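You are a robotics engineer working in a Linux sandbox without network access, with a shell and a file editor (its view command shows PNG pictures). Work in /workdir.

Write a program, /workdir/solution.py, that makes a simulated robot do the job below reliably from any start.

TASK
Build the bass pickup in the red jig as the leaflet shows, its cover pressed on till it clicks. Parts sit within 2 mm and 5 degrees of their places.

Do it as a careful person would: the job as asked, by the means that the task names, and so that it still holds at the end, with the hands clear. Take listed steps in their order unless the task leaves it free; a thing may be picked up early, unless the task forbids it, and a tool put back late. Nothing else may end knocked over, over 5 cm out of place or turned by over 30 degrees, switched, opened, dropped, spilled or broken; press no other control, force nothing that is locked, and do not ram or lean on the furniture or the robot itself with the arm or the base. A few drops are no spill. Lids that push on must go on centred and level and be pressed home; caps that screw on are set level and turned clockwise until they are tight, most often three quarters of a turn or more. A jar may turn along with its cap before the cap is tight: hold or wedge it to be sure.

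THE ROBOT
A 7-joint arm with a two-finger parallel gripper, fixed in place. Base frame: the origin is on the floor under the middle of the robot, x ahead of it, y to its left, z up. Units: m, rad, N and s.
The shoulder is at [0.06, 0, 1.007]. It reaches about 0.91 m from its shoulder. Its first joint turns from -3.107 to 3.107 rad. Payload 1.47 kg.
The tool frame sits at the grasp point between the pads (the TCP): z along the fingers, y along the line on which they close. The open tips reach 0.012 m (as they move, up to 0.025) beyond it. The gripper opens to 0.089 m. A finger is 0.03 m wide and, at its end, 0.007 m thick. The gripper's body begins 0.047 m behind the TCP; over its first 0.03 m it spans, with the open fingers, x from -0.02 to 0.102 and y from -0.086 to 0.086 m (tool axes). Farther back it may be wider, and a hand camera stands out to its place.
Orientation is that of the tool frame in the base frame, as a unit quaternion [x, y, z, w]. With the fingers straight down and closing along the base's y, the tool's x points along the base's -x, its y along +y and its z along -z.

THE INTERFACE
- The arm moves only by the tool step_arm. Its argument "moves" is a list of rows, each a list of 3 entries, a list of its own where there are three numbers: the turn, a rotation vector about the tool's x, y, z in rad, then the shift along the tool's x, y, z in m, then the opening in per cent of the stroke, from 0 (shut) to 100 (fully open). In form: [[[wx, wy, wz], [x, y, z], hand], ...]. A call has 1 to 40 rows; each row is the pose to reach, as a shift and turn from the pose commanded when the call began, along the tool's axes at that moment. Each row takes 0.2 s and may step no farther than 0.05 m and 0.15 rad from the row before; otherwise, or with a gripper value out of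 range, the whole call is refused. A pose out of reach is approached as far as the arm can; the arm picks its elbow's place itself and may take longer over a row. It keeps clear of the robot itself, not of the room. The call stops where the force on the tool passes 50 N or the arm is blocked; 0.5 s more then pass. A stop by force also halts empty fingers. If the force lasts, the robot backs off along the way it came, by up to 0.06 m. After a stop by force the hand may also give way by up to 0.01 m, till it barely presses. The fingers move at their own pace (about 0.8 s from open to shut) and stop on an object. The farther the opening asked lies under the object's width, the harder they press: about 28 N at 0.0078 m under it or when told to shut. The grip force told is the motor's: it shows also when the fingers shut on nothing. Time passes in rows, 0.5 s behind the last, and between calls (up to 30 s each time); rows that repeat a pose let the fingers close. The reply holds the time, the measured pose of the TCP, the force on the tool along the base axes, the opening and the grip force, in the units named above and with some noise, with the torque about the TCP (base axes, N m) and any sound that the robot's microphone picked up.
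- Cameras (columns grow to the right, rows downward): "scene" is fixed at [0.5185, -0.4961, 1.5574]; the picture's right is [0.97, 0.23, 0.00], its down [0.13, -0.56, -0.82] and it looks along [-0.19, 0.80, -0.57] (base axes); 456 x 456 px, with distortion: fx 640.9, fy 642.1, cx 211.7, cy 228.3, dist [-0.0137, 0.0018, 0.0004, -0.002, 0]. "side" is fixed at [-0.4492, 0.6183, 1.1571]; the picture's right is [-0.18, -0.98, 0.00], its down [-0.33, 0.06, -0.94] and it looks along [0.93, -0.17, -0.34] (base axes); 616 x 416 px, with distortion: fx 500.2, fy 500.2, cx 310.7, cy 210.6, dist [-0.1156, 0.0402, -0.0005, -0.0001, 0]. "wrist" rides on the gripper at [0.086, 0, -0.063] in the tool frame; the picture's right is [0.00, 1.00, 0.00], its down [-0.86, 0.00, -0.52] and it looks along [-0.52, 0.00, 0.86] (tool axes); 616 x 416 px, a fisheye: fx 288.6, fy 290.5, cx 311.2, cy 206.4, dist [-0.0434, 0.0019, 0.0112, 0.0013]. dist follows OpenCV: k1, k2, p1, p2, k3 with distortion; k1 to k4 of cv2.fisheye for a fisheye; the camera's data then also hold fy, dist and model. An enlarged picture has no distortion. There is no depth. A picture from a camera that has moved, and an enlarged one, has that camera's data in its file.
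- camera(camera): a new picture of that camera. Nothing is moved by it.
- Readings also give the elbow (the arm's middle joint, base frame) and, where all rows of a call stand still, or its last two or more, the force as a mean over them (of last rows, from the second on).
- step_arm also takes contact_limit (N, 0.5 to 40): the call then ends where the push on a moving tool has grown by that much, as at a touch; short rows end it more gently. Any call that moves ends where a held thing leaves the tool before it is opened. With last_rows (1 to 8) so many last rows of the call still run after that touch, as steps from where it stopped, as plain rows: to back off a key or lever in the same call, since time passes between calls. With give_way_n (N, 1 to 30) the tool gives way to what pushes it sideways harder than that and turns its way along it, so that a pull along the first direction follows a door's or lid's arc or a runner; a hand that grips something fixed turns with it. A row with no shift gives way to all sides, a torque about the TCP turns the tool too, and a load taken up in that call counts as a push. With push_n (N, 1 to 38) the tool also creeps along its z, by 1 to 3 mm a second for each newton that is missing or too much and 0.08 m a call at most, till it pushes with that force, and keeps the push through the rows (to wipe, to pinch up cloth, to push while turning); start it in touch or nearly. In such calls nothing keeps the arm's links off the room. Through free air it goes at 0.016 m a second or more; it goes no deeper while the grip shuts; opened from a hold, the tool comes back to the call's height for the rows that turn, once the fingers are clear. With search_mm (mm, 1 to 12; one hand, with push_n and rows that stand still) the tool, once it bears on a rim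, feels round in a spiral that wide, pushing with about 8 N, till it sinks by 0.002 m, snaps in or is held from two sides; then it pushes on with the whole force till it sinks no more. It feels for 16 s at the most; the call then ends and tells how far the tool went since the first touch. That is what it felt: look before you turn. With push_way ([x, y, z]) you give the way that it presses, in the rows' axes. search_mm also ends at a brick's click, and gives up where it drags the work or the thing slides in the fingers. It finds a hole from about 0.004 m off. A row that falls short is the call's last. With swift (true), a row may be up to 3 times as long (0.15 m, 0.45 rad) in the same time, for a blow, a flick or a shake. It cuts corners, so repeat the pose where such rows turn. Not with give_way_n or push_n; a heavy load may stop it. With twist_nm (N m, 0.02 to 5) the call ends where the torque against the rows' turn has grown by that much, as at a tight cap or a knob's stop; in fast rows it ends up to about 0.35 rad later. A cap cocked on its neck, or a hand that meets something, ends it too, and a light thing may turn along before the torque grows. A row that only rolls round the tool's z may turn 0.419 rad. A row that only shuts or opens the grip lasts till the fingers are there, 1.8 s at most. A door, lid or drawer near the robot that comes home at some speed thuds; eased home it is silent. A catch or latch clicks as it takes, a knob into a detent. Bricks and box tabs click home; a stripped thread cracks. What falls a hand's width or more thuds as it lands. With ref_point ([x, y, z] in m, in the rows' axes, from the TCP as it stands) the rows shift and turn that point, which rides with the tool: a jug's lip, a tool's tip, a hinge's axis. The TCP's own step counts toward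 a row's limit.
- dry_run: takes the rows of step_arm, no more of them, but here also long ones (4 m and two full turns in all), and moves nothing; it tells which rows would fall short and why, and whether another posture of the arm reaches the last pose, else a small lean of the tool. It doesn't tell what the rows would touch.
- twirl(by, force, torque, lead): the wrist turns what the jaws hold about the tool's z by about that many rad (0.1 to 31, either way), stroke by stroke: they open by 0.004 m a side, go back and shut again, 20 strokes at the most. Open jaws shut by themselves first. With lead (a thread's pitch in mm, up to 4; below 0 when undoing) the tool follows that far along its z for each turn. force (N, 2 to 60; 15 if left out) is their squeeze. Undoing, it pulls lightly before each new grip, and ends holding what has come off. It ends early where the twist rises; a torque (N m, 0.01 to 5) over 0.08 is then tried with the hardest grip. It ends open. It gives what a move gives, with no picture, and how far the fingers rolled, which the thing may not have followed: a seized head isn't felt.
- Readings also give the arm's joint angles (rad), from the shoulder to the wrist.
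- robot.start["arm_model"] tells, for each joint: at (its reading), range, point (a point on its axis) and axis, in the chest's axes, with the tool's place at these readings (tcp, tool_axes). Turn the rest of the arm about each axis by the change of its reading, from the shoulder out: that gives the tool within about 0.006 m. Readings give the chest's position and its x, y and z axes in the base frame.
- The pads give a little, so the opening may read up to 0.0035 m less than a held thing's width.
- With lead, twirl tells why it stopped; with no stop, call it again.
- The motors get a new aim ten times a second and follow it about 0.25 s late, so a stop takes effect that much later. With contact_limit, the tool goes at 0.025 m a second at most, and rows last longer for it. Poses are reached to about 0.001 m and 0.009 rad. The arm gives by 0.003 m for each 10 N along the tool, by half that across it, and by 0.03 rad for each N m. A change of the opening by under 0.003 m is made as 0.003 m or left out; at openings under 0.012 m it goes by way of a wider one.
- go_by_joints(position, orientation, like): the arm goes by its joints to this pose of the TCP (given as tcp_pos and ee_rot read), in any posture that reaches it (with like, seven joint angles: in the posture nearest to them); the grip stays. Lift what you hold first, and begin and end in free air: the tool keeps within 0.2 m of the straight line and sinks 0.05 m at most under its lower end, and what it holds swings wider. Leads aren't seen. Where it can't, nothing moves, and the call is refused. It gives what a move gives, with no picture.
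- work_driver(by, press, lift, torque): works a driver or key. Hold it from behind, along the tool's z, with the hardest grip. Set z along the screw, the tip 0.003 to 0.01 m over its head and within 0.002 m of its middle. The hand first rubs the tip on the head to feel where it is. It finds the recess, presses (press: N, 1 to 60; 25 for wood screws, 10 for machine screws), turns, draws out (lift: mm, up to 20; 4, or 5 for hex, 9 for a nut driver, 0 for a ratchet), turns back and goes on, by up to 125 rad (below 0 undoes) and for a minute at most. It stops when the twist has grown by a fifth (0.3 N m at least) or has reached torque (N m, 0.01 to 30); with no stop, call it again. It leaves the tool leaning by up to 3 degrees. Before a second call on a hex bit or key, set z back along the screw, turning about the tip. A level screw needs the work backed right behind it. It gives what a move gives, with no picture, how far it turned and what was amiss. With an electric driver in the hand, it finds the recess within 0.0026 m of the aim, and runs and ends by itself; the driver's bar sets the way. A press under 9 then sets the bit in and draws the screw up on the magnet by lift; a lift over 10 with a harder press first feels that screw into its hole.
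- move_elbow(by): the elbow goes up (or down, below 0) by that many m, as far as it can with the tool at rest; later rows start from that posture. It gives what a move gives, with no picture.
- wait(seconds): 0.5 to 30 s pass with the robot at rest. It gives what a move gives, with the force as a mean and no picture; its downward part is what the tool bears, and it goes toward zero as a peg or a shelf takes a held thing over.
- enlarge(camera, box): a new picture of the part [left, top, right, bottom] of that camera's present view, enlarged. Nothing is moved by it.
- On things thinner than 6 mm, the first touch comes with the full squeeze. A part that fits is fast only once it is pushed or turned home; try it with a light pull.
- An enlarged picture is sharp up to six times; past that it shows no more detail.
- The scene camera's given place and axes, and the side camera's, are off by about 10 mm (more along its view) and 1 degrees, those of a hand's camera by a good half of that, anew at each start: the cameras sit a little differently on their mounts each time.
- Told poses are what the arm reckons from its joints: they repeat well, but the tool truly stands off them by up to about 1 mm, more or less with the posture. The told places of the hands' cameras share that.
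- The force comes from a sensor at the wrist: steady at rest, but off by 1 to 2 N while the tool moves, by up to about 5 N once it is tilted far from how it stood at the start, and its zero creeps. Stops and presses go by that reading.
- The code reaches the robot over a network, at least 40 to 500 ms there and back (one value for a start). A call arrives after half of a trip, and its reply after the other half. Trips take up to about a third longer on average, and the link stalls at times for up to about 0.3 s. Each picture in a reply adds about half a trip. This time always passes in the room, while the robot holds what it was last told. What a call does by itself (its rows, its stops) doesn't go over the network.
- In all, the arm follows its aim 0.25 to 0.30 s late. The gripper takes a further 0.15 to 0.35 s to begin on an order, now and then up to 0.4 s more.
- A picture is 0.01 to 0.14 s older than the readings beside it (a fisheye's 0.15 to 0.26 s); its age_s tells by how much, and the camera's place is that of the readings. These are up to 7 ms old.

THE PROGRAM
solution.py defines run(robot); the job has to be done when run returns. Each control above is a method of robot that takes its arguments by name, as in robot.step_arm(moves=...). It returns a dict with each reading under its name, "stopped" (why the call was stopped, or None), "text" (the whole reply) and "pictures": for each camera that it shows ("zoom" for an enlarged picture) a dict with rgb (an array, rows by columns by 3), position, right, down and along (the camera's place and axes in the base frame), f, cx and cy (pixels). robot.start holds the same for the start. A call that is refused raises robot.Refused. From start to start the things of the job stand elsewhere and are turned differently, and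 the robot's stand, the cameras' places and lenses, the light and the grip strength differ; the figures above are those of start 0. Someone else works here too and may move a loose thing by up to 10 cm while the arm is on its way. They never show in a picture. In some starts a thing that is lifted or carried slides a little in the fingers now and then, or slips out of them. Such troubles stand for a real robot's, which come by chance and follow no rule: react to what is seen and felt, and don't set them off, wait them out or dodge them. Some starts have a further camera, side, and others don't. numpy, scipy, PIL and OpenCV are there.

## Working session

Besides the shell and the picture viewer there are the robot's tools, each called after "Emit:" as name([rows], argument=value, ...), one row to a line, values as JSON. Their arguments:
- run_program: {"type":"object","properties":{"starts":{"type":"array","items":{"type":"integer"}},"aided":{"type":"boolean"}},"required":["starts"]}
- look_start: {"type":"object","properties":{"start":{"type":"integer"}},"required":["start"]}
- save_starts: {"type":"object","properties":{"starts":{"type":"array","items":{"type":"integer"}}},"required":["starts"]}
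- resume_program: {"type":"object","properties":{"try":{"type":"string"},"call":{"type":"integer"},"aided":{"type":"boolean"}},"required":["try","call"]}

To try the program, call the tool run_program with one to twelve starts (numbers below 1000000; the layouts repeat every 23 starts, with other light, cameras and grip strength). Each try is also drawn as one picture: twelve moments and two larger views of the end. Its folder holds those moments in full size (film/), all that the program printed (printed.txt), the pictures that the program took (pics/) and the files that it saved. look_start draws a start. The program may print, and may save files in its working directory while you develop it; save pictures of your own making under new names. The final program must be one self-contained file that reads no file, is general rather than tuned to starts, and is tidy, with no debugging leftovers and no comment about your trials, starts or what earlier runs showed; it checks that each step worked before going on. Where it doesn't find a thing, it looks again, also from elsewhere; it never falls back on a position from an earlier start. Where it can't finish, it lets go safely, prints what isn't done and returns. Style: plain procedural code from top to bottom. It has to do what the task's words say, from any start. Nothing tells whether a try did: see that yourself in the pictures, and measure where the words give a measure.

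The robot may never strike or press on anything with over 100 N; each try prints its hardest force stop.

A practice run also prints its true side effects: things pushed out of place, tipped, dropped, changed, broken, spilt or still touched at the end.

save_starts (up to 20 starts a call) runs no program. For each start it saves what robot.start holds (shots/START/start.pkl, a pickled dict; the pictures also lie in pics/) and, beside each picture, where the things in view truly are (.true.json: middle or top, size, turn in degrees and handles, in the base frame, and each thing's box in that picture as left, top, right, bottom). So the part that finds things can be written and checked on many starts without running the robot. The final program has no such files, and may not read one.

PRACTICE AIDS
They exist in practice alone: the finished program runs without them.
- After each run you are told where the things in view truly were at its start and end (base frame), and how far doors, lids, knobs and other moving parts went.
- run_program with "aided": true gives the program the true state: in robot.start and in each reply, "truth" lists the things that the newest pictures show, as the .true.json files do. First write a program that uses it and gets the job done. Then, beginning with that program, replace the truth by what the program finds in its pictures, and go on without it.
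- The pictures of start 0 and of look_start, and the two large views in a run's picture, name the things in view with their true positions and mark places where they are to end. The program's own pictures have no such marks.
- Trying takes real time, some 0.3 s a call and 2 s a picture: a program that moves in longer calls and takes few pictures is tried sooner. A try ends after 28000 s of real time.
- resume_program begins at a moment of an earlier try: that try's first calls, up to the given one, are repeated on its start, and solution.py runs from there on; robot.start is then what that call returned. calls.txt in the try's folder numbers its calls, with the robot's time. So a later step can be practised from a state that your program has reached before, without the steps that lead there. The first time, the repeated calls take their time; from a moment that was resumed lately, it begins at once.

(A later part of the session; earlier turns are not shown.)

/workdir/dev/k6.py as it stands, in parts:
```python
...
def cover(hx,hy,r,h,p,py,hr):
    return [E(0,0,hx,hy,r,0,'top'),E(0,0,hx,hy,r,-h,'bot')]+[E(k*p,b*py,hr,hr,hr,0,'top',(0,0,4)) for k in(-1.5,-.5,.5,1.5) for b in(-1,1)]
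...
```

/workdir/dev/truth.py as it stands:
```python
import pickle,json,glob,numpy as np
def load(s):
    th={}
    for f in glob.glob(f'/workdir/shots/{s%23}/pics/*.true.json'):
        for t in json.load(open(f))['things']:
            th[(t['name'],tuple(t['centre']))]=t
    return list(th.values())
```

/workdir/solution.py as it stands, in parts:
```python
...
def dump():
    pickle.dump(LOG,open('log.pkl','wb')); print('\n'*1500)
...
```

```bash
cd /workdir
mkdir -p src; cat > src/a_head.py <<'E'
"""Builds the bass pickup in the red jig: baseplate, magnet, spacers, coils, pole pieces, cover."""
import cv2
import numpy as np
from scipy.ndimage import gaussian_filter1d
from scipy.optimize import least_squares
from scipy.spatial.transform import Rotation

MM = 0.001
DEG = np.pi / 180
UP = np.array([0.0, 0.0, 1.0])
CORNERS = [(a, b) for a in (-1, 1) for b in (-1, 1)]

# The robot.
SHOULDER = np.array([0.06, 0.0, 1.007])
STROKE = 0.0889
CAMERA_PLACE = np.array([0.086, 0.0, -0.063])
CAMERA_AXES = np.array([[0.0, -0.8561, -0.5168], [1.0, 0.0, 0.0], [0.0, -0.5168, 0.8561]])
FINGERS_DOWN = np.diag([1.0, -1.0, -1.0])
USUAL_JIG_HEIGHT = 0.76

# A shape is a list of upright prisms: x, y, half length, half width, corner radius, bottom, top (mm).
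BRACKETS = [prism for a, b in CORNERS for prism in (
    (a * 58.0, b * 23.7, 2.7, 9.6, 0, 0, 3), (a * 47.3, b * 30.7, 8.0, 2.7, 0, 0, 3))]
PINS = [(a * 43.5, b * 11.5, 1.7, 1.7, 1.7, 2, 17) for a, b in CORNERS]
WALLS = [prism for a, b in CORNERS for prism in (
    (a * 36.5, b * 11.6, 2.5, 4.85, 0, 2, 5), (a * 33.5, b * 23.6, 5.5, 0.7, 0, 2, 5))]
SHAPES = {
    "jig": [(0, 0, 75, 46, 5, -12, 0)] + BRACKETS,
    "baseplate": [(0, 0, 54, 27, 3, 0, 2)] + PINS + WALLS,
    "magnet": [(0, 0, 36, 6.3, 0, 0, 6)],
    "spacer": [(0, 0, 36, 2.9, 0, 0, 6)],
    "coil": [(0, 0, 49, 11, 11, 0, 12.7)],
    "pole": [(0, 0, 4.75, 4.75, 4.75, 0.8, 21.2), (0, 0, 3.9, 3.9, 3.9, 0, 22)],
    "cover": [(0, 0, 53, 26.5, 3, 0, 22)],
}
POLE_ROW = (-28.5, -9.5, 9.5, 28.5)
HOLES = {
    "coil": [(x, 0, 5.0) for x in POLE_ROW] + [(x, 0, 2.0) for x in (-43.5, 43.5)],
    "cover": [(x, y, 5.2) for x in POLE_ROW for y in (-11.5, 11.5)],
}

state = {}


class Trouble(Exception):
    """A step that cannot be finished."""


# ---------------------------------------------------------------- poses

def turn(vector):
    return cv2.Rodrigues(np.asarray(vector, float))[0]


def turn_vector(rotation):
    return Rotation.from_matrix(rotation).as_rotvec()


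def pose_of(position=(0, 0, 0), rotation=np.eye(3)):
    pose = np.eye(4)
    pose[:3, :3], pose[:3, 3] = rotation, position
    return pose


def inverse(pose):
    return pose_of(-pose[:3, :3].T @ pose[:3, 3], pose[:3, :3].T)


def apply(pose, points):
    return np.asarray(points) @ pose[:3, :3].T + pose[:3, 3]


def shifted(pose, shift):
    return pose_of(pose[:3, 3] + shift, pose[:3, :3])


def level_pose(position, yaw):
    return pose_of(position, turn(UP * yaw))


def yaw_of(pose):
    return np.arctan2(pose[1, 0], pose[0, 0])


def wrap(angle):
    return (angle + np.pi) % (2 * np.pi) - np.pi


def azimuth(point):
    return np.arctan2(point[1] - SHOULDER[1], point[0] - SHOULDER[0])


def unit(vector):
    return vector / np.maximum(np.linalg.norm(vector, axis=-1, keepdims=True), 1e-12)


def tool_angles(pose):
    """The tool's heading, counted from straight away from the robot, and its lean as a turn vector."""
    axis = np.cross(-UP, pose[:3, 2])
    lean = unit(axis) * np.arctan2(np.linalg.norm(axis), -pose[2, 2])
    forward = turn(-lean) @ pose[:3, 0]
    return wrap(np.arctan2(forward[1], forward[0]) - azimuth(pose[:3, 3])), lean


def tool_pose(position, heading, lean=np.zeros(3)):
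    return pose_of(position, turn(lean) @ turn(UP * (heading + azimuth(position))) @ FINGERS_DOWN)


E
cat > src/b_arm.py <<'E'
# ---------------------------------------------------------------- the arm

def tip_reach(gap):
    """How far the fingertips stand beyond the TCP at this opening."""
    return np.sqrt(0.055 ** 2 - (0.0355 - (STROKE - gap) / 2) ** 2) - 0.030


def joint_angles(pose):
    """The elbow-up joint angles for a tool pose, or None where the arm has no comfortable reach."""
    model = state["arm"]
    heading = tool_angles(pose)[0]
    angles = np.array([azimuth(pose[:3, 3]), 0.4, 0.0, 1.8, 0.0, 0.9, -heading])
    if abs(heading) > 172 * DEG:
        return None
    for _ in range(25):
        chain, axes, points = pose_of(state["chest"]), [], []
        for axis, point, change in zip(model["axis"], model["point"], angles - model["at"]):
            axes.append(chain[:3, :3] @ axis)
            points.append(apply(chain, point))
            rotation = turn(axis * change)
            chain = chain @ pose_of(point - rotation @ point, rotation)
        tool = chain @ pose_of(model["tcp"], model["tool_axes"].T)
        error = np.r_[pose[:3, 3] - tool[:3, 3], turn_vector(pose[:3, :3] @ tool[:3, :3].T)]
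        if np.abs(error).max() < 0.001:
            inside = np.all((angles > model["range"][:, 0] + 0.12) & (angles < model["range"][:, 1] - 0.08))
            return angles if inside and angles[3] > 0.72 else None
        jacobian = np.vstack([np.cross(axes, tool[:3, 3] - points).T, np.transpose(axes)])
        jacobian[:, 2] = 0
        step = jacobian.T @ np.linalg.solve(jacobian @ jacobian.T + 1e-4 * np.eye(6), error)
        angles = angles + step / max(1.0, np.abs(step).max() / 0.4)
    return None


def take_readings(reply, trust=1.0):
    """Notes a reply. The commanded pose is not told, so its estimate is drawn toward the measured one."""
    tool = pose_of(reply["tcp_pos"], Rotation.from_quat(reply["ee_rot"]).as_matrix())
    aim = state.get("aim", tool)
    drift = turn_vector(tool[:3, :3] @ aim[:3, :3].T)
    state["aim"] = pose_of(aim[:3, 3] + trust * (tool[:3, 3] - aim[:3, 3]), turn(trust * drift) @ aim[:3, :3])
    state.update(tool=tool, gap=reply["finger_gap"], joints=np.array(reply["joint angles"]), reply=reply)


def follow(robot, path, **options):
    """Runs a list of tool poses, one a row. True if the arm got through all of them."""
    hand = float(np.clip(100 * state["opening"] / STROKE, 0, 100))
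    while path:
        back = inverse(state["aim"])
        rows = [back @ pose for pose in path[:40]]
        turned = np.cumsum([0] + [np.linalg.norm(turn_vector(a[:3, :3].T @ b[:3, :3])) for a, b in zip(rows, rows[1:])])
        count = int(np.sum(turned < 2.8))
        moves = [[turn_vector(row[:3, :3]).tolist(), row[:3, 3].tolist(), hand] for row in rows[:count]]
        reply = robot.step_arm(moves=moves, **options)
        state["aim"], path = path[count - 1], path[count:]
        complete = not reply["stopped"] and "out of reach" not in reply["text"]
        take_readings(reply, 0.4 if complete and "push_n" not in options else 1.0)
        if not complete:
            return False
    return True


def line(start, goal, stride=0.045):
    """Rows from one pose to another. The hand turns the way round that its last joint allows."""
    (heading0, lean0), (heading1, lean1) = tool_angles(start), tool_angles(goal)
    count = max(1, int(np.ceil(np.linalg.norm(goal[:3, 3] - start[:3, 3]) / stride)))
    while True:
        path = [tool_pose(start[:3, 3] + t * (goal[:3, 3] - start[:3, 3]), heading0 + t * (heading1 - heading0),
                          lean0 + t * (lean1 - lean0)) for t in np.linspace(0, 1, count + 1)]
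        steps = [np.linalg.norm(turn_vector(a[:3, :3].T @ b[:3, :3])) for a, b in zip(path, path[1:])]
        if max(steps) < 0.14:
            return path[1:]
        count += 1


def move(robot, goal, stride=0.045, rest=0, **options):
    return follow(robot, line(state["aim"], goal, stride) + [goal] * rest, **options)


def set_opening(robot, opening):
    state["opening"] = opening
    return follow(robot, [state["aim"]])


def go_by_joints(robot, goal):
    """Goes to a pose in free air and ends in the elbow-up posture."""
    angles = joint_angles(goal)
    if angles is None:
        return False
    try:
        reply = robot.go_by_joints(position=goal[:3, 3].tolist(), like=angles.tolist(),
                                   orientation=Rotation.from_matrix(goal[:3, :3]).as_quat().tolist())
    except robot.Refused:
        return False
    state["aim"] = goal
    take_readings(reply, 1.0 if reply["stopped"] else 0.4)
    return not reply["stopped"]


E
cat > src/c_cam.py <<'E'
# ---------------------------------------------------------------- pictures

def make_view(picture):
    """A picture with its camera's pose (right, down, along) and lens."""
    axes = np.stack([picture["right"], picture["down"], picture["along"]], 1)
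    return {"image": picture["rgb"].astype(np.float32), "camera": pose_of(picture["position"], axes),
            "focal": np.array([picture["f"], picture.get("fy", picture["f"])]),
            "centre": np.array([picture["cx"], picture["cy"]]),
            "fisheye": picture.get("model") == "fisheye", "dist": picture.get("dist")}


def project(view, points):
    """Pixels of base-frame points. Points behind the camera land far outside the picture."""
    local = (points - view["camera"][:3, 3]) @ view["camera"][:3, :3]
    flat = local[..., :2] / np.maximum(local[..., 2:], 1e-4)
    if view["dist"] is not None:
        k = view["dist"]
        radius = np.maximum(np.linalg.norm(flat, axis=-1, keepdims=True), 1e-9)
        if view["fisheye"]:
            angle = np.arctan(radius)
            flat = flat / radius * angle * (1 + k[0] * angle ** 2 + k[1] * angle ** 4 + k[2] * angle ** 6)
        else:
            flat = flat * (1 + k[0] * np.minimum(radius, 1) ** 2 + k[1] * np.minimum(radius, 1) ** 4)
    return np.where(local[..., 2:] > 0.01, flat * view["focal"] + view["centre"], -1e4)


def sample(image, pixels, border=cv2.BORDER_CONSTANT):
    pixels = np.clip(pixels, -1e4, 1e4).astype(np.float32)
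    return cv2.remap(image, pixels[..., 0], pixels[..., 1], cv2.INTER_LINEAR, borderMode=border)


def in_picture(view, pixels, margin=3):
    return np.all((pixels > margin) & (pixels < np.array(view["image"].shape[1::-1]) - 1 - margin), axis=-1)


def plane_grid(frame, half_length, half_width, step):
    """Base-frame points of a grid in the x-y plane of a frame, as rows (y) by columns (x)."""
    x, y = np.meshgrid(np.arange(-half_length, half_length, step), np.arange(-half_width, half_width, step))
    return apply(frame, np.stack([x, y, 0 * x], -1))


def take_view(robot, points):
    """An enlarged picture from the hand's camera that covers these points. The arm has to be at rest."""
    lens = dict(state["lens"], camera=state["tool"] @ state["mount"])
    pixels = project(lens, points)
    height, width = lens["image"].shape[:2]
    half = int(np.clip(np.ptp(pixels, axis=0).max() / 2 + 6, 52, 150))
    u, v = np.clip((pixels.min(0) + pixels.max(0)) / 2, half, (width - half, height - half)).astype(int).tolist()
    reply = robot.enlarge(camera="wrist", box=[u - half, v - half, u + half, v + half])
    view = make_view(reply["pictures"]["zoom"])
    view["tool"] = pose_of(state["tool"][:3, 3], view["camera"][:3, :3] @ CAMERA_AXES.T)
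    view["camera"] = view["tool"] @ state["mount"]
    view["gap"] = state["gap"]
    return view


def looking_pose(point, distance, heading, slant=22 * DEG, lean=np.zeros(3)):
    """A tool pose from which the camera sees the point at this distance and slant to the fingers."""
    sight = state["mount"][:3, 3] + distance * np.array([-np.sin(slant), 0, np.cos(slant)])
    rotation = tool_pose(point, heading, lean)[:3, :3]
    return pose_of(point - rotation @ sight, rotation)


E
cat > src/d_fit.py <<'E'
# ---------------------------------------------------------------- fitting shapes to edges

def outline(half_length, half_width, radius, spacing=2.0):
    """Points (mm) round a rounded rectangle, with their outward normals."""
    points, normals = [], []
    halves = np.array([half_length, half_width])
    for quarter, corner in enumerate([(1, 1), (-1, 1), (-1, -1), (1, -1)]):
        normal = np.array([np.cos(quarter * np.pi / 2), np.sin(quarter * np.pi / 2)]).round()
        along = np.array([-normal[1], normal[0]])
        straight = np.abs(along) @ halves - radius
        count = int(np.ceil(straight / spacing * (2 if straight < 15 else 1))) if straight > 1 else 0
        for t in (np.arange(count) + 0.5) / max(count, 1) * 2 - 1:
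            points.append(normal * halves + along * t * straight)
            normals.append(normal)
        count = int(np.clip(np.ceil(radius * 1.2), 2, 7)) if radius else 0
        for angle in (quarter + (np.arange(count) + 0.5) / max(count, 1)) * np.pi / 2:
            normals.append(np.array([np.cos(angle), np.sin(angle)]))
            points.append(corner * (halves - radius) + radius * normals[-1])
    return np.c_[points, np.zeros(len(points))], np.c_[normals, np.zeros(len(points))]


def rims(kind):
    """The level edges of a shape: points (m), the normals of their side faces, and +1 on top or -1 below."""
    if kind not in state["rims"]:
        parts = []
        for x, y, half_length, half_width, radius, bottom, top in SHAPES[kind]:
            points, normals = outline(half_length, half_width, radius)
            parts += [(points + (x, y, z), normals, np.full(len(points), side)) for z, side in ((top, 1), (bottom, -1))]
        for x, y, radius in HOLES.get(kind, []):
            points, normals = outline(radius, radius, radius)
            parts.append((points + (x, y, SHAPES[kind][0][6]), -normals, np.ones(len(points))))
        points, normals, sides = (np.concatenate(column) for column in zip(*parts))
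        state["rims"][kind] = points * MM, normals, sides
    return state["rims"][kind]


def boxes_of(kind, pose, shrink=0.0):
    """A shape's prisms as boxes (pose of the middle, half sizes); rounded ones may be shrunk to lie inside."""
    return [(pose @ pose_of(MM * np.array([x, y, (bottom + top) / 2])),
             MM * np.array([half_length - shrink * radius, half_width - shrink * radius, (top - bottom) / 2]))
            for x, y, half_length, half_width, radius, bottom, top in SHAPES[kind]]


def finger_boxes(tool, gap, margin=0.0):
    """Boxes round the fingers, their links and the gripper's body."""
    tip = tip_reach(gap)
    boxes = [(tool @ pose_of((0, 0, -0.14)), np.array([0.036, 0.06, 0.085]))]
    for side in (-1, 1):
        for inner, outer, top, bottom, half_width in ((0, 7, 40, 0, 15), (7, 14, 40, 17, 15), (2, 34, 80, 30, 17)):
            middle = (0, side * (gap / 2 + MM * (inner + outer) / 2), tip - MM * (top + bottom) / 2)
            boxes.append((tool @ pose_of(middle), MM * np.array([half_width, (outer - inner) / 2, (top - bottom) / 2]) + margin))
    return boxes


def hidden(eye, points, boxes):
    """Which points a box hides from the eye."""
    poses, halves = np.array([box[0] for box in boxes]), np.array([box[1] for box in boxes])[:, None]
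    origin = np.einsum("bij,bi->bj", poses[:, :3, :3], eye - poses[:, :3, 3])[:, None]
    rays = (points - eye) @ poses[:, :3, :3] + 1e-12
    first, second = (-halves - origin) / rays, (halves - origin) / rays
    enter, leave = np.minimum(first, second).max(-1), np.maximum(first, second).min(-1)
    return np.any((enter < leave) & (leave > 0) & (enter < 1 - 0.5 * MM / np.linalg.norm(points - eye, axis=1)), axis=0)


def visible_edges(kind, pose, view, screens):
    """Points and directions, in the shape's own frame, of the edges that show in a view."""
    eye = apply(inverse(pose), view["camera"][:3, 3])
    points, normals, sides = rims(kind)
    sight = unit(eye - points)
    facing = np.maximum(np.sum(sight * normals, 1), sight[:, 2] * sides) > 0.08
    points, directions = [points[facing]], [np.cross(UP, normals[facing])]
    for x, y, half_length, _, radius, bottom, top in SHAPES[kind]:
        if radius == half_length and radius != 3.9:
            flank = unit(np.cross(UP, eye - MM * np.array([x, y, 0]))) * radius
            heights = np.linspace(bottom + 1.5, top - 1.5, 8)
            points.append(MM * np.array([(x, y, z) + side * flank for z in heights for side in (-1, 1)]))
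            directions.append(np.tile(UP, (16, 1)))
    points, directions = np.concatenate(points), np.concatenate(directions)
    placed = apply(pose, points)
    boxes = boxes_of(kind, pose, 0.3) + finger_boxes(view["tool"], view["gap"], 0.3 * MM) + list(screens)
    keep = in_picture(view, project(view, placed)) & ~hidden(view["camera"][:3, 3], placed, boxes)
    return points[keep], directions[keep]


def find_edges(view, points, directions, reach):
    """Looks across each projected edge for a colour step: where it is, the way across, its offset and strength."""
    pixels = project(view, points)
    along = unit(project(view, points + 0.1 * MM * directions) - pixels)
    across = along[:, ::-1] * (1, -1)
    step = max(0.5, reach / 8)
    offsets = np.arange(-np.ceil(2 * reach / step) - 3, np.ceil(2 * reach / step) + 4) * step
    track = pixels[:, None] + across[:, None] * offsets[:, None]
    profile = sum(sample(view["image"], track + k * along[:, None], cv2.BORDER_REPLICATE) for k in (-1.2, 0, 1.2)) / 3
    slope = np.linalg.norm(gaussian_filter1d(profile, 1.4, axis=1, order=1), axis=2) / 0.5
    strength = slope / (profile.mean((1, 2))[:, None] + 25)
    peaks = (slope[:, 1:-1] >= slope[:, :-2]) & (slope[:, 1:-1] > slope[:, 2:])
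    merit = peaks * np.sqrt(strength[:, 1:-1]) * np.exp(-0.5 * (offsets[1:-1] / reach) ** 2)
    rows, best = np.arange(len(points)), merit.argmax(1) + 1
    before, peak, after = slope[rows, best - 1], slope[rows, best], slope[rows, best + 1]
    offset = offsets[best] + step * np.clip(0.5 * (before - after) / np.minimum(before - 2 * peak + after, -1e-6), -1, 1)
    return pixels + across * offset[:, None], across, offset, np.clip((strength[rows, best] - 0.015) / 0.06, 0, 1)


def fit_shape(kind, pose, views, slack, reaches=(3.0, 2.0, 1.2, 0.7, 0.4), screens=(), axes=np.eye(3), prior=None):
    """Fits a shape's pose to the edges in some views.

    slack says how far the pose is thought to be from the prior, along (mm) and about (degrees) the given axes.
    reaches are the distances (mm) within which edges are sought, round by round.
    Returns the pose and the share of its edges that were found.
    """
    prior = pose if prior is None else prior
    middle = MM * UP * (SHAPES[kind][0][5] + SHAPES[kind][0][6]) / 2
    stiffness = np.kron(np.eye(2), axes.T) / (np.array(slack) * np.repeat([MM, DEG], 3))[:, None]
    support = 0.0
    for reach in reaches:
        jacobians, offsets, weights, scales = [], [], [], []
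        centre = apply(pose, middle)
        for view in views:
            points, directions = visible_edges(kind, pose, view, screens)
            if len(points) < 6:
                continue
            points = apply(pose, points)
            sight = points - view["camera"][:3, 3]
            depth = sight @ view["camera"][:3, 2]
            scale = max(1.2, reach * MM * view["focal"][0] / depth.mean())
            _, across, offset, weight = find_edges(view, points, directions @ pose[:3, :3].T, scale)
            sideways = across @ view["camera"][:3, :2].T
            gradient = (sideways - np.outer(np.sum(sideways * sight, 1) / depth, view["camera"][:3, 2]))
            gradient *= view["focal"][0] / depth[:, None]
            jacobians.append(np.c_[gradient, np.cross(points - centre, gradient)])
            offsets.append(offset)
            weights.append(weight)
            scales.append(np.full(len(points), scale))
        if not jacobians:
            return pose, 0.0
        jacobian, offset, weight, scale = (np.concatenate(column) for column in (jacobians, offsets, weights, scales))
        away = np.r_[centre - apply(prior, middle), turn_vector(pose[:3, :3] @ prior[:3, :3].T)]
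        change = np.zeros(6)
        for _ in range(4):
            robust = weight / (1 + ((offset - jacobian @ change) / (0.5 * scale)) ** 2) / np.maximum(1.5, 0.6 * scale) ** 2
            change = np.linalg.solve((jacobian.T * robust) @ jacobian + stiffness.T @ stiffness,
                                     jacobian.T @ (robust * offset) - stiffness.T @ stiffness @ away)
        support = float(np.mean(weight * np.exp(-0.5 * ((offset - jacobian @ change) / scale * 1.3) ** 2)))
        rotation = turn(change[3:]) @ pose[:3, :3]
        pose = pose_of(centre + change[:3] - rotation @ middle, rotation)
    return pose, support


E
cat > src/e_jig.py <<'E'
# ---------------------------------------------------------------- the jig and the camera's mount

def spot_jig(view, height):
    """The rough pose of a red slab of the jig's size that lies on light wood, and how well it matches."""
    step = 2 * MM
    grid = plane_grid(pose_of((0.2, 0.1, height)), 0.85, 0.95, step)
    red, green, blue = np.moveaxis(sample(view["image"], project(view, grid)) + 3, -1, 0)
    reddish = cv2.morphologyEx(np.uint8((red > 1.45 * green) & (red > 1.45 * blue) & (green < 1.45 * blue)),
                               cv2.MORPH_OPEN, np.ones((3, 3)))
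    woody = (red > 0.95 * green) & (red < 1.5 * green) & (green > 1.12 * blue)
    best, best_merit = None, 0.3
    for contour in cv2.findContours(reddish, cv2.RETR_EXTERNAL, cv2.CHAIN_APPROX_SIMPLE)[0]:
        (u, v), size, angle = cv2.minAreaRect(contour)
        misfit = np.abs(np.log(np.maximum(sorted(size), 1) * step / (0.092, 0.150))).sum()
        if misfit > 1.0:
            continue
        inside = cv2.fillConvexPoly(np.zeros_like(reddish), cv2.convexHull(contour), 1)
        ring = cv2.dilate(inside, np.ones((21, 21))) > cv2.dilate(inside, np.ones((7, 7)))
        merit = woody[ring].mean() * (1 - 0.5 * misfit)
        if merit > best_merit:
            yaw = angle * DEG + (np.pi / 2 if size[0] < size[1] else 0)
            best, best_merit = level_pose(grid[0, 0] + (u * step, v * step, 0), yaw), merit
    return best, best_merit


def look_from_above(robot, point):
    """Takes the hand high over a point and returns the wide picture of its camera."""
    for heading in (150, -150, 100, -100):
        if go_by_joints(robot, looking_pose(point, 0.33, heading * DEG, 31 * DEG)):
            take_readings(robot.wait(seconds=0.5), 0.4)
            return make_view(robot.camera(camera="wrist")["pictures"]["wrist"])
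    return None


def find_jig(robot):
    """Spots the jig in the first pictures, or else by looking round, and confirms it from above."""
    spotted = [spot_jig(make_view(picture), USUAL_JIG_HEIGHT) for picture in robot.start["pictures"].values()]
    places = [pose[:3, 3] for pose, _ in sorted(spotted, key=lambda found: -found[1]) if pose is not None]
    places += [(0.06 + 0.55 * np.cos(a), 0.55 * np.sin(a), USUAL_JIG_HEIGHT) for a in DEG * np.array([40, 0, 80, -40, -80])]
    for place in places:
        for _ in range(2):
            view = look_from_above(robot, np.array(place))
            jig = spot_jig(view, USUAL_JIG_HEIGHT)[0] if view else None
            if jig is None:
                break
            if np.linalg.norm(jig[:3, 3] - place) < 0.12:
                return jig
            place = jig[:3, 3]
    raise Trouble("the red jig was not found")


def fit_jig_alone(view, height):
    """The jig's pose as one view shows it, whatever the error of the camera's place."""
    rough = spot_jig(view, height)[0]
    if rough is None:
        return None, 0.0
    sight = unit(rough[:3, 3] - view["camera"][:3, 3])
    fits = [fit_shape("jig", shifted(rough, sight * far), [view], (20, 20, 20, 1.5, 1.5, 5), (5, 4, 3, 2, 1.2, 0.7, 0.4, 0.4))
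            for far in (-0.03, -0.015, 0, 0.015, 0.03)]
    return max(fits, key=lambda fit: fit[1])


def feel_jig_top(robot, jig):
    """The height of the jig's top, by a light touch of the fingertips in its middle."""
    state["opening"] = 0.014
    above = jig[:3, 3] + UP * (tip_reach(0.014) + 0.035)
    heading = tool_angles(state["aim"])[0]
    move(robot, tool_pose(above, heading))
    for depth, stride in ((0.07, 0.004), (0.006, 0.001)):
        if move(robot, shifted(state["aim"], -UP * depth), stride, contact_limit=2.5):
            raise Trouble("the jig's top was not felt")
        height = state["tool"][2, 3] - tip_reach(state["gap"])
        move(robot, shifted(state["aim"], UP * 0.003))
    state["opening"] = STROKE
    move(robot, shifted(state["aim"], UP * 0.05))
    return height


def calibrate(robot, jig):
    """Finds how the hand's camera sits on its mount, from views round the jig and a touch on it."""
    corners = MM * np.array([(a * 90, b * 60, 0) for a, b in CORNERS])
    sightings = []
    for heading, distance in ((150, 0.27), (90, 0.17), (30, 0.24), (-30, 0.17), (-90, 0.27), (-150, 0.17)):
        pose = looking_pose(jig[:3, 3], distance, heading * DEG)
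        if joint_angles(pose) is None or not move(robot, pose, rest=2):
            continue
        view = take_view(robot, apply(jig, corners))
        seen, support = fit_jig_alone(view, jig[2, 3])
        if support > 0.4:
            seen = seen if seen[:3, 0] @ jig[:3, 0] > 0 else seen @ level_pose(0, np.pi)
            points, directions = visible_edges("jig", seen, view, ())
            pixels, across, _, weight = find_edges(view, apply(seen, points), directions @ seen[:3, :3].T, 1.5)
            sightings.append((view, points, pixels, across * weight[:, None], seen))
    if len(sightings) < 3:
        raise Trouble("the jig was not seen clearly")
    middle = np.mean([sighting[4][:3, 3] for sighting in sightings], axis=0)
    height = feel_jig_top(robot, level_pose(middle, 0))

    def unpack(x):
        return pose_of(CAMERA_PLACE + x[:3], turn(x[3:6]) @ CAMERA_AXES), level_pose((x[6], x[7], height), x[8])

    def misfits(x):
        mount, pose = unpack(x)
        return np.concatenate([
            np.sum((project(dict(view, camera=view["tool"] @ mount), apply(pose, points)) - pixels) * across, 1)
            for view, points, pixels, across, _ in sightings])

    result = least_squares(misfits, np.r_[np.zeros(6), middle[:2], yaw_of(jig)], loss="soft_l1", f_scale=0.7, x_scale=0.001)
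    if np.median(np.abs(result.fun)) > 1.5:
        raise Trouble("the views of the jig do not agree")
    state["mount"], jig = unpack(result.x)
    return jig if jig[:2, 1] @ (jig[:2, 3] - SHOULDER[:2]) > 0 else jig @ level_pose(0, np.pi)


def begin(robot):
    model = robot.start["arm_model"]
    state.clear()
    state.update(arm={key: np.array(value) for key, value in model.items()}, chest=robot.start["chest position"],
                 mount=pose_of(CAMERA_PLACE, CAMERA_AXES), lens=make_view(robot.start["pictures"]["wrist"]),
                 opening=STROKE, rims={})
    state["arm"]["axis"] = unit(state["arm"]["axis"])
    take_readings(robot.start)


E
cat > dev/k7.py <<'E'
import sys,glob,pickle,time; sys.path.insert(0,'dev')
from truth import load
for f in sorted(glob.glob('src/[a-e]*.py')): exec(open(f).read())
np.set_printoptions(precision=3,suppress=True,linewidth=150)
allp=[]
for s in range(23):
    st=pickle.load(open(f'shots/{s}/start.pkl','rb'))
    o=[]
    for k,p in st['pictures'].items():
        j,m=spot_jig(make_view(p),.76)
        o.append((k,None if j is None else (np.r_[j[:2,3],yaw_of(j)/DEG%180-180].round(2).tolist(),round(float(m),2))))
    J=[t for t in load(s) if 'jig' in t['name'] or 'board' in t['name']]
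    print(s,J[0]['centre'][:2] if J else None,o)
    if J:
        F=inverse(level_pose(J[0]['centre'],J[0]['yaw']*DEG)); allp+=[apply(F,t['centre']) for t in load(s)]
print(np.min(allp,0),np.max(allp,0))
E
python3 dev/k7.py
```

```text
0 None [('scene', ([0.35, 0.6, -45.0], 0.96)), ('wrist', ([0.33, 0.6, -45.0], 0.89)), ('side', ([0.32, 0.6, -45.0], 0.94))]
1 [0.308, 0.562] [('scene', ([0.3, 0.56, -46.08], 0.96)), ('wrist', ([0.31, 0.56, -43.96], 0.98)), ('side', ([0.31, 0.56, -44.38], 0.88))]
2 [0.515, 0.28] [('scene', ([0.49, 0.29, -90.0], 0.98)), ('wrist', ([0.52, 0.27, -90.0], 0.99)), ('side', ([0.52, 0.29, -90.0], 0.77))]
3 [0.515, 0.23] [('scene', ([0.51, 0.24, -89.09], 0.98)), ('wrist', ([0.51, 0.22, -90.0], 0.95)), ('side', ([0.52, 0.24, -90.0], 0.86))]
4 [0.308, 0.562] [('scene', ([0.32, 0.52, -45.0], 0.81)), ('wrist', ([0.32, 0.56, -45.0], 0.98)), ('side', ([0.3, 0.56, -45.0], 0.81))]
5 None [('scene', ([0.25, 0.53, -43.03], 0.83)), ('wrist', ([0.28, 0.51, -45.0], 0.85)), ('side', ([0.27, 0.54, -43.7], 0.88))]
6 None [('scene', ([0.52, 0.15, -90.0], 0.77)), ('wrist', ([0.52, 0.17, -90.0], 1.0)), ('side', ([0.52, 0.21, -88.99], 0.77))]
7 [0.515, 0.13] [('scene', ([0.53, 0.13, -90.0], 0.99)), ('wrist', ([0.51, 0.13, -90.0], 0.99)), ('side', ([0.51, 0.14, -90.0], 0.94))]
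8 [0.343, 0.598] [('scene', ([0.34, 0.58, -45.0], 0.98)), ('wrist', ([0.33, 0.61, -45.0], 0.92)), ('side', ([0.34, 0.6, -45.0], 0.95))]
9 None [('scene', ([0.28, 0.51, -44.38], 0.98)), ('wrist', ([0.28, 0.53, -45.0], 0.97)), ('side', ([0.29, 0.51, -44.12], 0.9))]
10 [0.237, 0.562] [('scene', ([0.23, 0.57, -44.19], 0.98)), ('wrist', ([0.23, 0.57, -45.0], 0.62)), ('side', ([0.23, 0.58, -45.0], 0.87))]
11 None [('scene', ([0.28, 0.58, -46.55], 0.97)), ('wrist', ([0.34, 0.54, -132.27], 0.39)), ('side', ([0.3, 0.58, -45.0], 0.88))]
12 [0.565, 0.28] [('scene', ([0.57, 0.3, -90.0], 0.99)), ('wrist', ([0.58, 0.27, -89.14], 0.98)), ('side', ([0.56, 0.29, -88.6], 0.92))]
13 [0.308, 0.491] [('scene', ([0.32, 0.5, -45.0], 0.88)), ('wrist', ([0.58, 0.95, -59.86], 0.91)), ('side', ([0.3, 0.5, -45.76], 0.89))]
14 [0.565, 0.28] [('scene', ([0.57, 0.29, -90.0], 0.98)), ('wrist', ([0.55, 0.27, -90.0], 0.98)), ('side', ([0.55, 0.28, -90.0], 0.89))]
15 [0.272, 0.527] [('scene', ([0.27, 0.53, -44.19], 0.98)), ('wrist', ([0.27, 0.53, -45.0], 0.98)), ('side', ([0.3, 0.52, -45.0], 0.88))]
16 [0.202, 0.598] [('scene', ([0.19, 0.59, -45.0], 1.0)), ('wrist', ([0.21, 0.59, -45.0], 0.99)), ('side', ([0.21, 0.57, -45.0], 0.97))]
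17 [0.565, 0.28] [('scene', ([0.55, 0.27, -90.0], 0.95)), ('wrist', ([0.57, 0.28, -90.0], 0.94)), ('side', ([0.55, 0.29, -90.0], 0.86))]
18 [0.237, 0.562] [('scene', ([0.24, 0.53, -45.0], 0.96)), ('wrist', ([0.45, 0.95, -28.37], 0.84)), ('side', ([0.24, 0.6, -45.0], 0.82))]
19 [0.515, 0.18] [('scene', ([0.51, 0.19, -90.0], 1.0)), ('wrist', ([0.52, 0.18, -90.0], 0.98)), ('side', ([0.49, 0.21, -91.08], 0.93))]
20 [0.272, 0.527] [('scene', ([0.27, 0.52, -45.0], 0.97)), ('wrist', ([0.27, 0.52, -45.88], 0.99)), ('side', ([0.26, 0.53, -44.24], 0.9))]
21 None [('scene', ([0.34, 0.53, -45.0], 1.0)), ('wrist', ([0.35, 0.53, -45.0], 0.71)), ('side', ([0.51, 0.65, -171.87], 0.88))]
22 None [('scene', ([0.48, 0.33, -45.0], 0.98)), ('wrist', ([0.47, 0.31, -45.88], 0.99)), ('side', ([0.5, 0.31, -45.0], 0.83))]
[-0.268 -0.205 -0.012] [0.343 0.132 0.016]
```

```bash
cd /workdir; python3 - <<'E'
import re
s=open('src/e_jig.py').read()
s=s.replace("(green > 1.12 * blue)","(green > 1.18 * blue)")
s=s.replace("if misfit > 1.0:\n            continue","place = grid[0, 0] + (u * step, v * step, 0)\n        if misfit > 1.0 or np.linalg.norm(place - SHOULDER) > 0.85:\n            continue")
s=s.replace("level_pose(grid[0, 0] + (u * step, v * step, 0), yaw), merit","level_pose(place, yaw), merit")
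s=s.replace("looking_pose(point, 0.33,","looking_pose(point, 0.37,")
s=s.replace("""    places = [pose[:3, 3] for pose, _ in sorted(spotted, key=lambda found: -found[1]) if pose is not None]
""","""    spotted = [(pose[:3, 3], merit) for pose, merit in spotted if pose is not None]
    votes = [sum(merit for other, merit in spotted if np.linalg.norm(other - place) < 0.1) + own for place, own in spotted]
    places = [spotted[index][0] for index in np.argsort(votes)[::-1]]
""")
open('src/e_jig.py','w').write(s)
E
cat > dev/wrap.py <<'E'


# ---- development logging (not part of the final program)
import pickle as _pk, time as _tm, traceback as _tb
_LOG = []
_run = run
_take_view = take_view
_VIEWS = []
def take_view(robot, points):
    v = _take_view(robot, points)
    _VIEWS.append(dict(v, image=v["image"].astype(np.uint8), t=state["reply"].get("t"), call=len(_LOG), held=state.get("held"),
                       things=[{k: x for k, x in t.items() if k != "views"} for t in state.get("things", [])]))
    return v
class _Proxy:
    def __init__(self, robot): self.r = robot; self.start = robot.start; self.Refused = robot.Refused
    def __getattr__(self, name):
        def call(**kw):
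            reply = getattr(self.r, name)(**kw)
            _LOG.append((name, kw, {k: v for k, v in reply.items() if k != "pictures"}))
            return reply
        return call
def run(robot):
    t0 = _tm.time()
    try:
        _run(_Proxy(robot))
    except Exception:
        _tb.print_exc()
        print("CRASH", _tb.format_exc())
    keep = {k: v for k, v in state.items() if k not in ("views", "lens", "things", "detail")}
    keep["things"] = [{k: x for k, x in t.items() if k != "views"} for t in state.get("things", [])]
    _pk.dump({"log": _LOG, "views": _VIEWS, "state": keep}, open("log.pkl", "wb"))
    print("real", round(_tm.time() - t0), "cpu", round(_tm.process_time()), "views", len(_VIEWS))
    print("\n" * 1600)
E
cat > dev/build.sh <<'E'
cd /workdir
cat src/[a-y]_*.py > solution.py
if [ -n "$2" ]; then cat $2 >> solution.py; else cat src/z_*.py >> solution.py; fi
if [ "$1" != final ]; then cat dev/wrap.py >> solution.py; fi
python3 -m py_compile solution.py && wc -l solution.py
E
cat > dev/main_survey.py <<'E'
def run(robot):
    begin(robot)
    jig = find_jig(robot)
    print("rough", jig[:3, 3], yaw_of(jig) / DEG)
    jig = state["jig"] = calibrate(robot, jig)
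    print("jig", jig[:3, 3], yaw_of(jig) / DEG, "mount", (state["mount"][:3, 3] - CAMERA_PLACE) / MM, turn_vector(state["mount"][:3, :3] @ CAMERA_AXES.T))
    state["first"] = len(_VIEWS)
    for x, y in [(-.21, .04), (-.21, -.12), (-.02, -.12), (.16, -.12), (.33, -.12), (.33, .04), (.16, .04), (-.02, .04)]:
        point = apply(jig, (x, y, -0.01))
        for heading, lean in ((-120, 0), (-140, 10), (-160, 20)):
            a = azimuth(point)
            pose = looking_pose(point, 0.27, heading * DEG, 15 * DEG, lean * DEG * np.array([np.sin(a), -np.cos(a), 0]))
            if joint_angles(pose) is not None:
                break
        ok = move(robot, pose, rest=2)
        print(x, y, heading, ok, state["joints"], state["reply"]["t"])
        take_view(robot, apply(jig, [(x + .14 * a, y + .14 * b, -0.01) for a, b in CORNERS]))
E
bash dev/build.sh dev dev/main_survey.py
```

```text
593 solution.py
```

Emit:
run_program(starts=[23,29])

```text
start 23: the program ran to its end; ended at 52 s after 37 calls; force stops 0; side effects: none; picture: runs/009_start23/film.png
truly, at the start (base frame, m): brass baseplate middle [0.159, 0.668, 0.763], turned -45.0 degrees; bar magnet middle [0.19, 0.753, 0.754], turned 44.0 degrees; wooden spacer middle [0.324, 0.443, 0.743], turned -52.0 degrees; wound coil middle [0.511, 0.284, 0.746], turned -17.0 degrees; wooden spacer middle [0.359, 0.717, 0.751], turned -96.0 degrees; wound coil middle [0.528, 0.449, 0.754], turned -135.0 degrees; steel pole piece middle [0.356, 0.481, 0.759], turned -17.0 degrees; steel pole piece middle [0.425, 0.525, 0.759], turned -106.0 degrees; steel pole piece middle [0.453, 0.461, 0.759], turned 20.0 degrees; steel pole piece middle [0.559, 0.37, 0.751], turned 176.0 degrees;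 steel pole piece middle [0.472, 0.508, 0.759], turned 160.0 degrees; steel pole piece middle [0.55, 0.566, 0.751], turned -148.0 degrees; steel pole piece middle [0.441, 0.324, 0.751], turned -13.0 degrees; steel pole piece middle [0.367, 0.334, 0.751], turned -84.0 degrees; white pickup cover middle [0.277, 0.786, 0.759], turned -45.0 degrees
truly, at the end (base frame, m): brass baseplate middle [0.159, 0.668, 0.763], turned -45.0 degrees; bar magnet middle [0.19, 0.753, 0.754], turned 44.0 degrees; wooden spacer middle [0.324, 0.443, 0.743], turned -52.0 degrees; wound coil middle [0.511, 0.284, 0.746], turned -17.0 degrees; wooden spacer middle [0.359, 0.717, 0.751], turned -96.0 degrees; wound coil middle [0.528, 0.449, 0.754], turned -135.0 degrees; steel pole piece middle [0.356, 0.481, 0.759], turned -17.0 degrees; steel pole piece middle [0.425, 0.525, 0.759], turned -106.0 degrees; steel pole piece middle [0.453, 0.461, 0.759], turned 20.0 degrees; steel pole piece middle [0.559, 0.37, 0.751], turned 176.0 degrees; steel pole piece middle [0.472, 0.508, 0.759], turned 160.0 degrees; steel pole piece middle [0.55, 0.566, 0.751], turned -148.0 degrees; steel pole piece middle [0.441, 0.324, 0.751], turned -13.0 degrees; steel pole piece middle [0.367, 0.334, 0.751], turned -84.0 degrees; white pickup cover middle [0.277, 0.786, 0.759], turned -45.0 degrees; red pickup jig middle [0.343, 0.598, 0.755], turned -45.0 degrees
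rough [0.33400012 0.59100012 0.76      ] 135.0
jig [0.34298094 0.59802908 0.76043458] -45.409061646579225 mount [-3.52405992 -2.3814151  -3.94486271] [-0.00219704 -0.00933119  0.00477166]
-0.21 0.04 -160 True [ 1.878  0.908 -0.874  1.171  0.782  1.012  2.449] 34.7
-0.21 -0.12 -120 True [ 1.869  0.878 -0.717  0.969  0.532  1.456  1.887] 37.6
-0.02 -0.12 -120 True [ 2.058  0.515 -0.988  1.672  0.456  1.201  1.813] 40.0
0.16 -0.12 -120 True [ 2.016  0.37  -1.208  1.909  0.38   1.124  1.848] 42.3
0.33 -0.12 -120 True [ 1.676  0.426 -1.23   1.876  0.44   1.154  1.806] 44.5
0.33 0.04 -120 True [ 1.025  0.949 -0.857  0.899  0.66   1.518  1.864] 46.8
0.16 0.04 -120 True [ 1.3    0.918 -0.845  0.958  0.641  1.491  1.854] 49.0
-0.02 0.04 -140 True [ 1.709  0.813 -0.904  1.253  0.675  1.189  2.129] 51.2
real 100 cpu 3 views 14

start 29: the program ran to its end; ended at 44 s after 37 calls; force stops 0; side effects: none; picture: runs/009_start29/film.png
truly, at the start (base frame, m): brass baseplate middle [0.385, 0.378, 0.757], turned 90.0 degrees; bar magnet middle [0.621, 0.246, 0.751], turned -57.0 degrees; wooden spacer middle [0.491, 0.36, 0.758], turned -90.0 degrees; wound coil middle [0.489, -0.182, 0.746], turned 117.0 degrees; wooden spacer middle [0.553, 0.384, 0.758], turned 97.0 degrees; wound coil middle [0.587, -0.098, 0.751], turned -39.0 degrees; steel pole piece middle [0.645, 0.033, 0.745], turned 90.0 degrees; steel pole piece middle [0.606, 0.035, 0.759], turned -165.0 degrees; steel pole piece middle [0.539, -0.086, 0.745], turned -176.0 degrees; steel pole piece middle [0.341, -0.022, 0.751], turned -41.0 degrees; steel pole piece middle [0.642, 0.134, 0.745], turned 86.0 degrees; steel pole piece middle [0.608, 0.084, 0.759], turned 164.0 degrees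; steel pole piece middle [0.37, -0.057, 0.751], turned 21.0 degrees; steel pole piece middle [0.62, -0.006, 0.759], turned 27.0 degrees; white pickup cover middle [0.602, 0.36, 0.759], turned -90.0 degrees; red pickup jig middle [0.515, 0.18, 0.755], turned -90.0 degrees
truly, at the end (base frame, m): brass baseplate middle [0.385, 0.378, 0.757], turned 90.0 degrees; bar magnet middle [0.621, 0.246, 0.751], turned -57.0 degrees; wooden spacer middle [0.491, 0.36, 0.758], turned -90.0 degrees; wound coil middle [0.489, -0.182, 0.746], turned 117.0 degrees; wooden spacer middle [0.553, 0.384, 0.758], turned 97.0 degrees; wound coil middle [0.587, -0.098, 0.751], turned -39.0 degrees; steel pole piece middle [0.645, 0.033, 0.745], turned 90.0 degrees; steel pole piece middle [0.606, 0.035, 0.759], turned -165.0 degrees; steel pole piece middle [0.539, -0.086, 0.745], turned -176.0 degrees; steel pole piece middle [0.341, -0.022, 0.751], turned -41.0 degrees; steel pole piece middle [0.642, 0.134, 0.745], turned 86.0 degrees; steel pole piece middle [0.608, 0.084, 0.759], turned 164.0 degrees; steel pole piece middle [0.37, -0.057, 0.751], turned 21.0 degrees; steel pole piece middle [0.62, -0.006, 0.759], turned 27.0 degrees; white pickup cover middle [0.602, 0.36, 0.759], turned -90.0 degrees; red pickup jig middle [0.515, 0.18, 0.755], turned -90.0 degrees
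rough [0.5  0.18 0.76] 90.0
jig [0.51489082 0.18044455 0.76023458] -90.27616518093495 mount [-3.10246898  1.73814485 -7.24486809] [ 0.00462592 -0.01113206 -0.00024807]
-0.21 0.04 -120 True [ 0.759  0.62  -0.113  1.257  0.072  1.267  2.073] 30.6
-0.21 -0.12 -120 True [ 0.913  0.197 -0.035  1.874  0.007  1.07   2.108] 32.5
-0.02 -0.12 -120 True [ 0.73  -0.209 -0.157  2.337 -0.033  1.012  2.149] 34.5
0.16 -0.12 -120 True [ 0.471 -0.424 -0.349  2.506 -0.164  1.047  2.26 ] 36.6
0.33 -0.12 -120 True [ 0.253 -0.36  -0.602  2.417 -0.234  1.035  2.32 ] 38.5
0.33 0.04 -120 True [ 0.297  0.241 -0.621  1.869  0.159  1.079  2.004] 40.3
0.16 0.04 -120 True [ 0.494  0.143 -0.454  1.962  0.073  1.047  2.059] 42.2
-0.02 0.04 -120 True [ 0.646  0.269 -0.271  1.789  0.08   1.094  2.061] 44.2
real 89 cpu 3 views 14
```

```bash
cd /workdir; for d in $(ls -d runs/* | tail -2); do echo $d; grep -v '^$' $d/printed.txt | cut -c1-200; done
```

```text
runs/009_start23
rough [0.33400012 0.59100012 0.76      ] 135.0
jig [0.34298094 0.59802908 0.76043458] -45.409061646579225 mount [-3.52405992 -2.3814151  -3.94486271] [-0.00219704 -0.00933119  0.00477166]
-0.21 0.04 -160 True [ 1.878  0.908 -0.874  1.171  0.782  1.012  2.449] 34.7
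-0.21 -0.12 -120 True [ 1.869  0.878 -0.717  0.969  0.532  1.456  1.887] 37.6
-0.02 -0.12 -120 True [ 2.058  0.515 -0.988  1.672  0.456  1.201  1.813] 40.0
0.16 -0.12 -120 True [ 2.016  0.37  -1.208  1.909  0.38   1.124  1.848] 42.3
0.33 -0.12 -120 True [ 1.676  0.426 -1.23   1.876  0.44   1.154  1.806] 44.5
0.33 0.04 -120 True [ 1.025  0.949 -0.857  0.899  0.66   1.518  1.864] 46.8
0.16 0.04 -120 True [ 1.3    0.918 -0.845  0.958  0.641  1.491  1.854] 49.0
-0.02 0.04 -140 True [ 1.709  0.813 -0.904  1.253  0.675  1.189  2.129] 51.2
real 100 cpu 3 views 14
runs/009_start29
rough [0.5  0.18 0.76] 90.0
jig [0.51489082 0.18044455 0.76023458] -90.27616518093495 mount [-3.10246898  1.73814485 -7.24486809] [ 0.00462592 -0.01113206 -0.00024807]
-0.21 0.04 -120 True [ 0.759  0.62  -0.113  1.257  0.072  1.267  2.073] 30.6
-0.21 -0.12 -120 True [ 0.913  0.197 -0.035  1.874  0.007  1.07   2.108] 32.5
-0.02 -0.12 -120 True [ 0.73  -0.209 -0.157  2.337 -0.033  1.012  2.149] 34.5
0.16 -0.12 -120 True [ 0.471 -0.424 -0.349  2.506 -0.164  1.047  2.26 ] 36.6
0.33 -0.12 -120 True [ 0.253 -0.36  -0.602  2.417 -0.234  1.035  2.32 ] 38.5
0.33 0.04 -120 True [ 0.297  0.241 -0.621  1.869  0.159  1.079  2.004] 40.3
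0.16 0.04 -120 True [ 0.494  0.143 -0.454  1.962  0.073  1.047  2.059] 42.2
-0.02 0.04 -120 True [ 0.646  0.269 -0.271  1.789  0.08   1.094  2.061] 44.2
real 89 cpu 3 views 14
```

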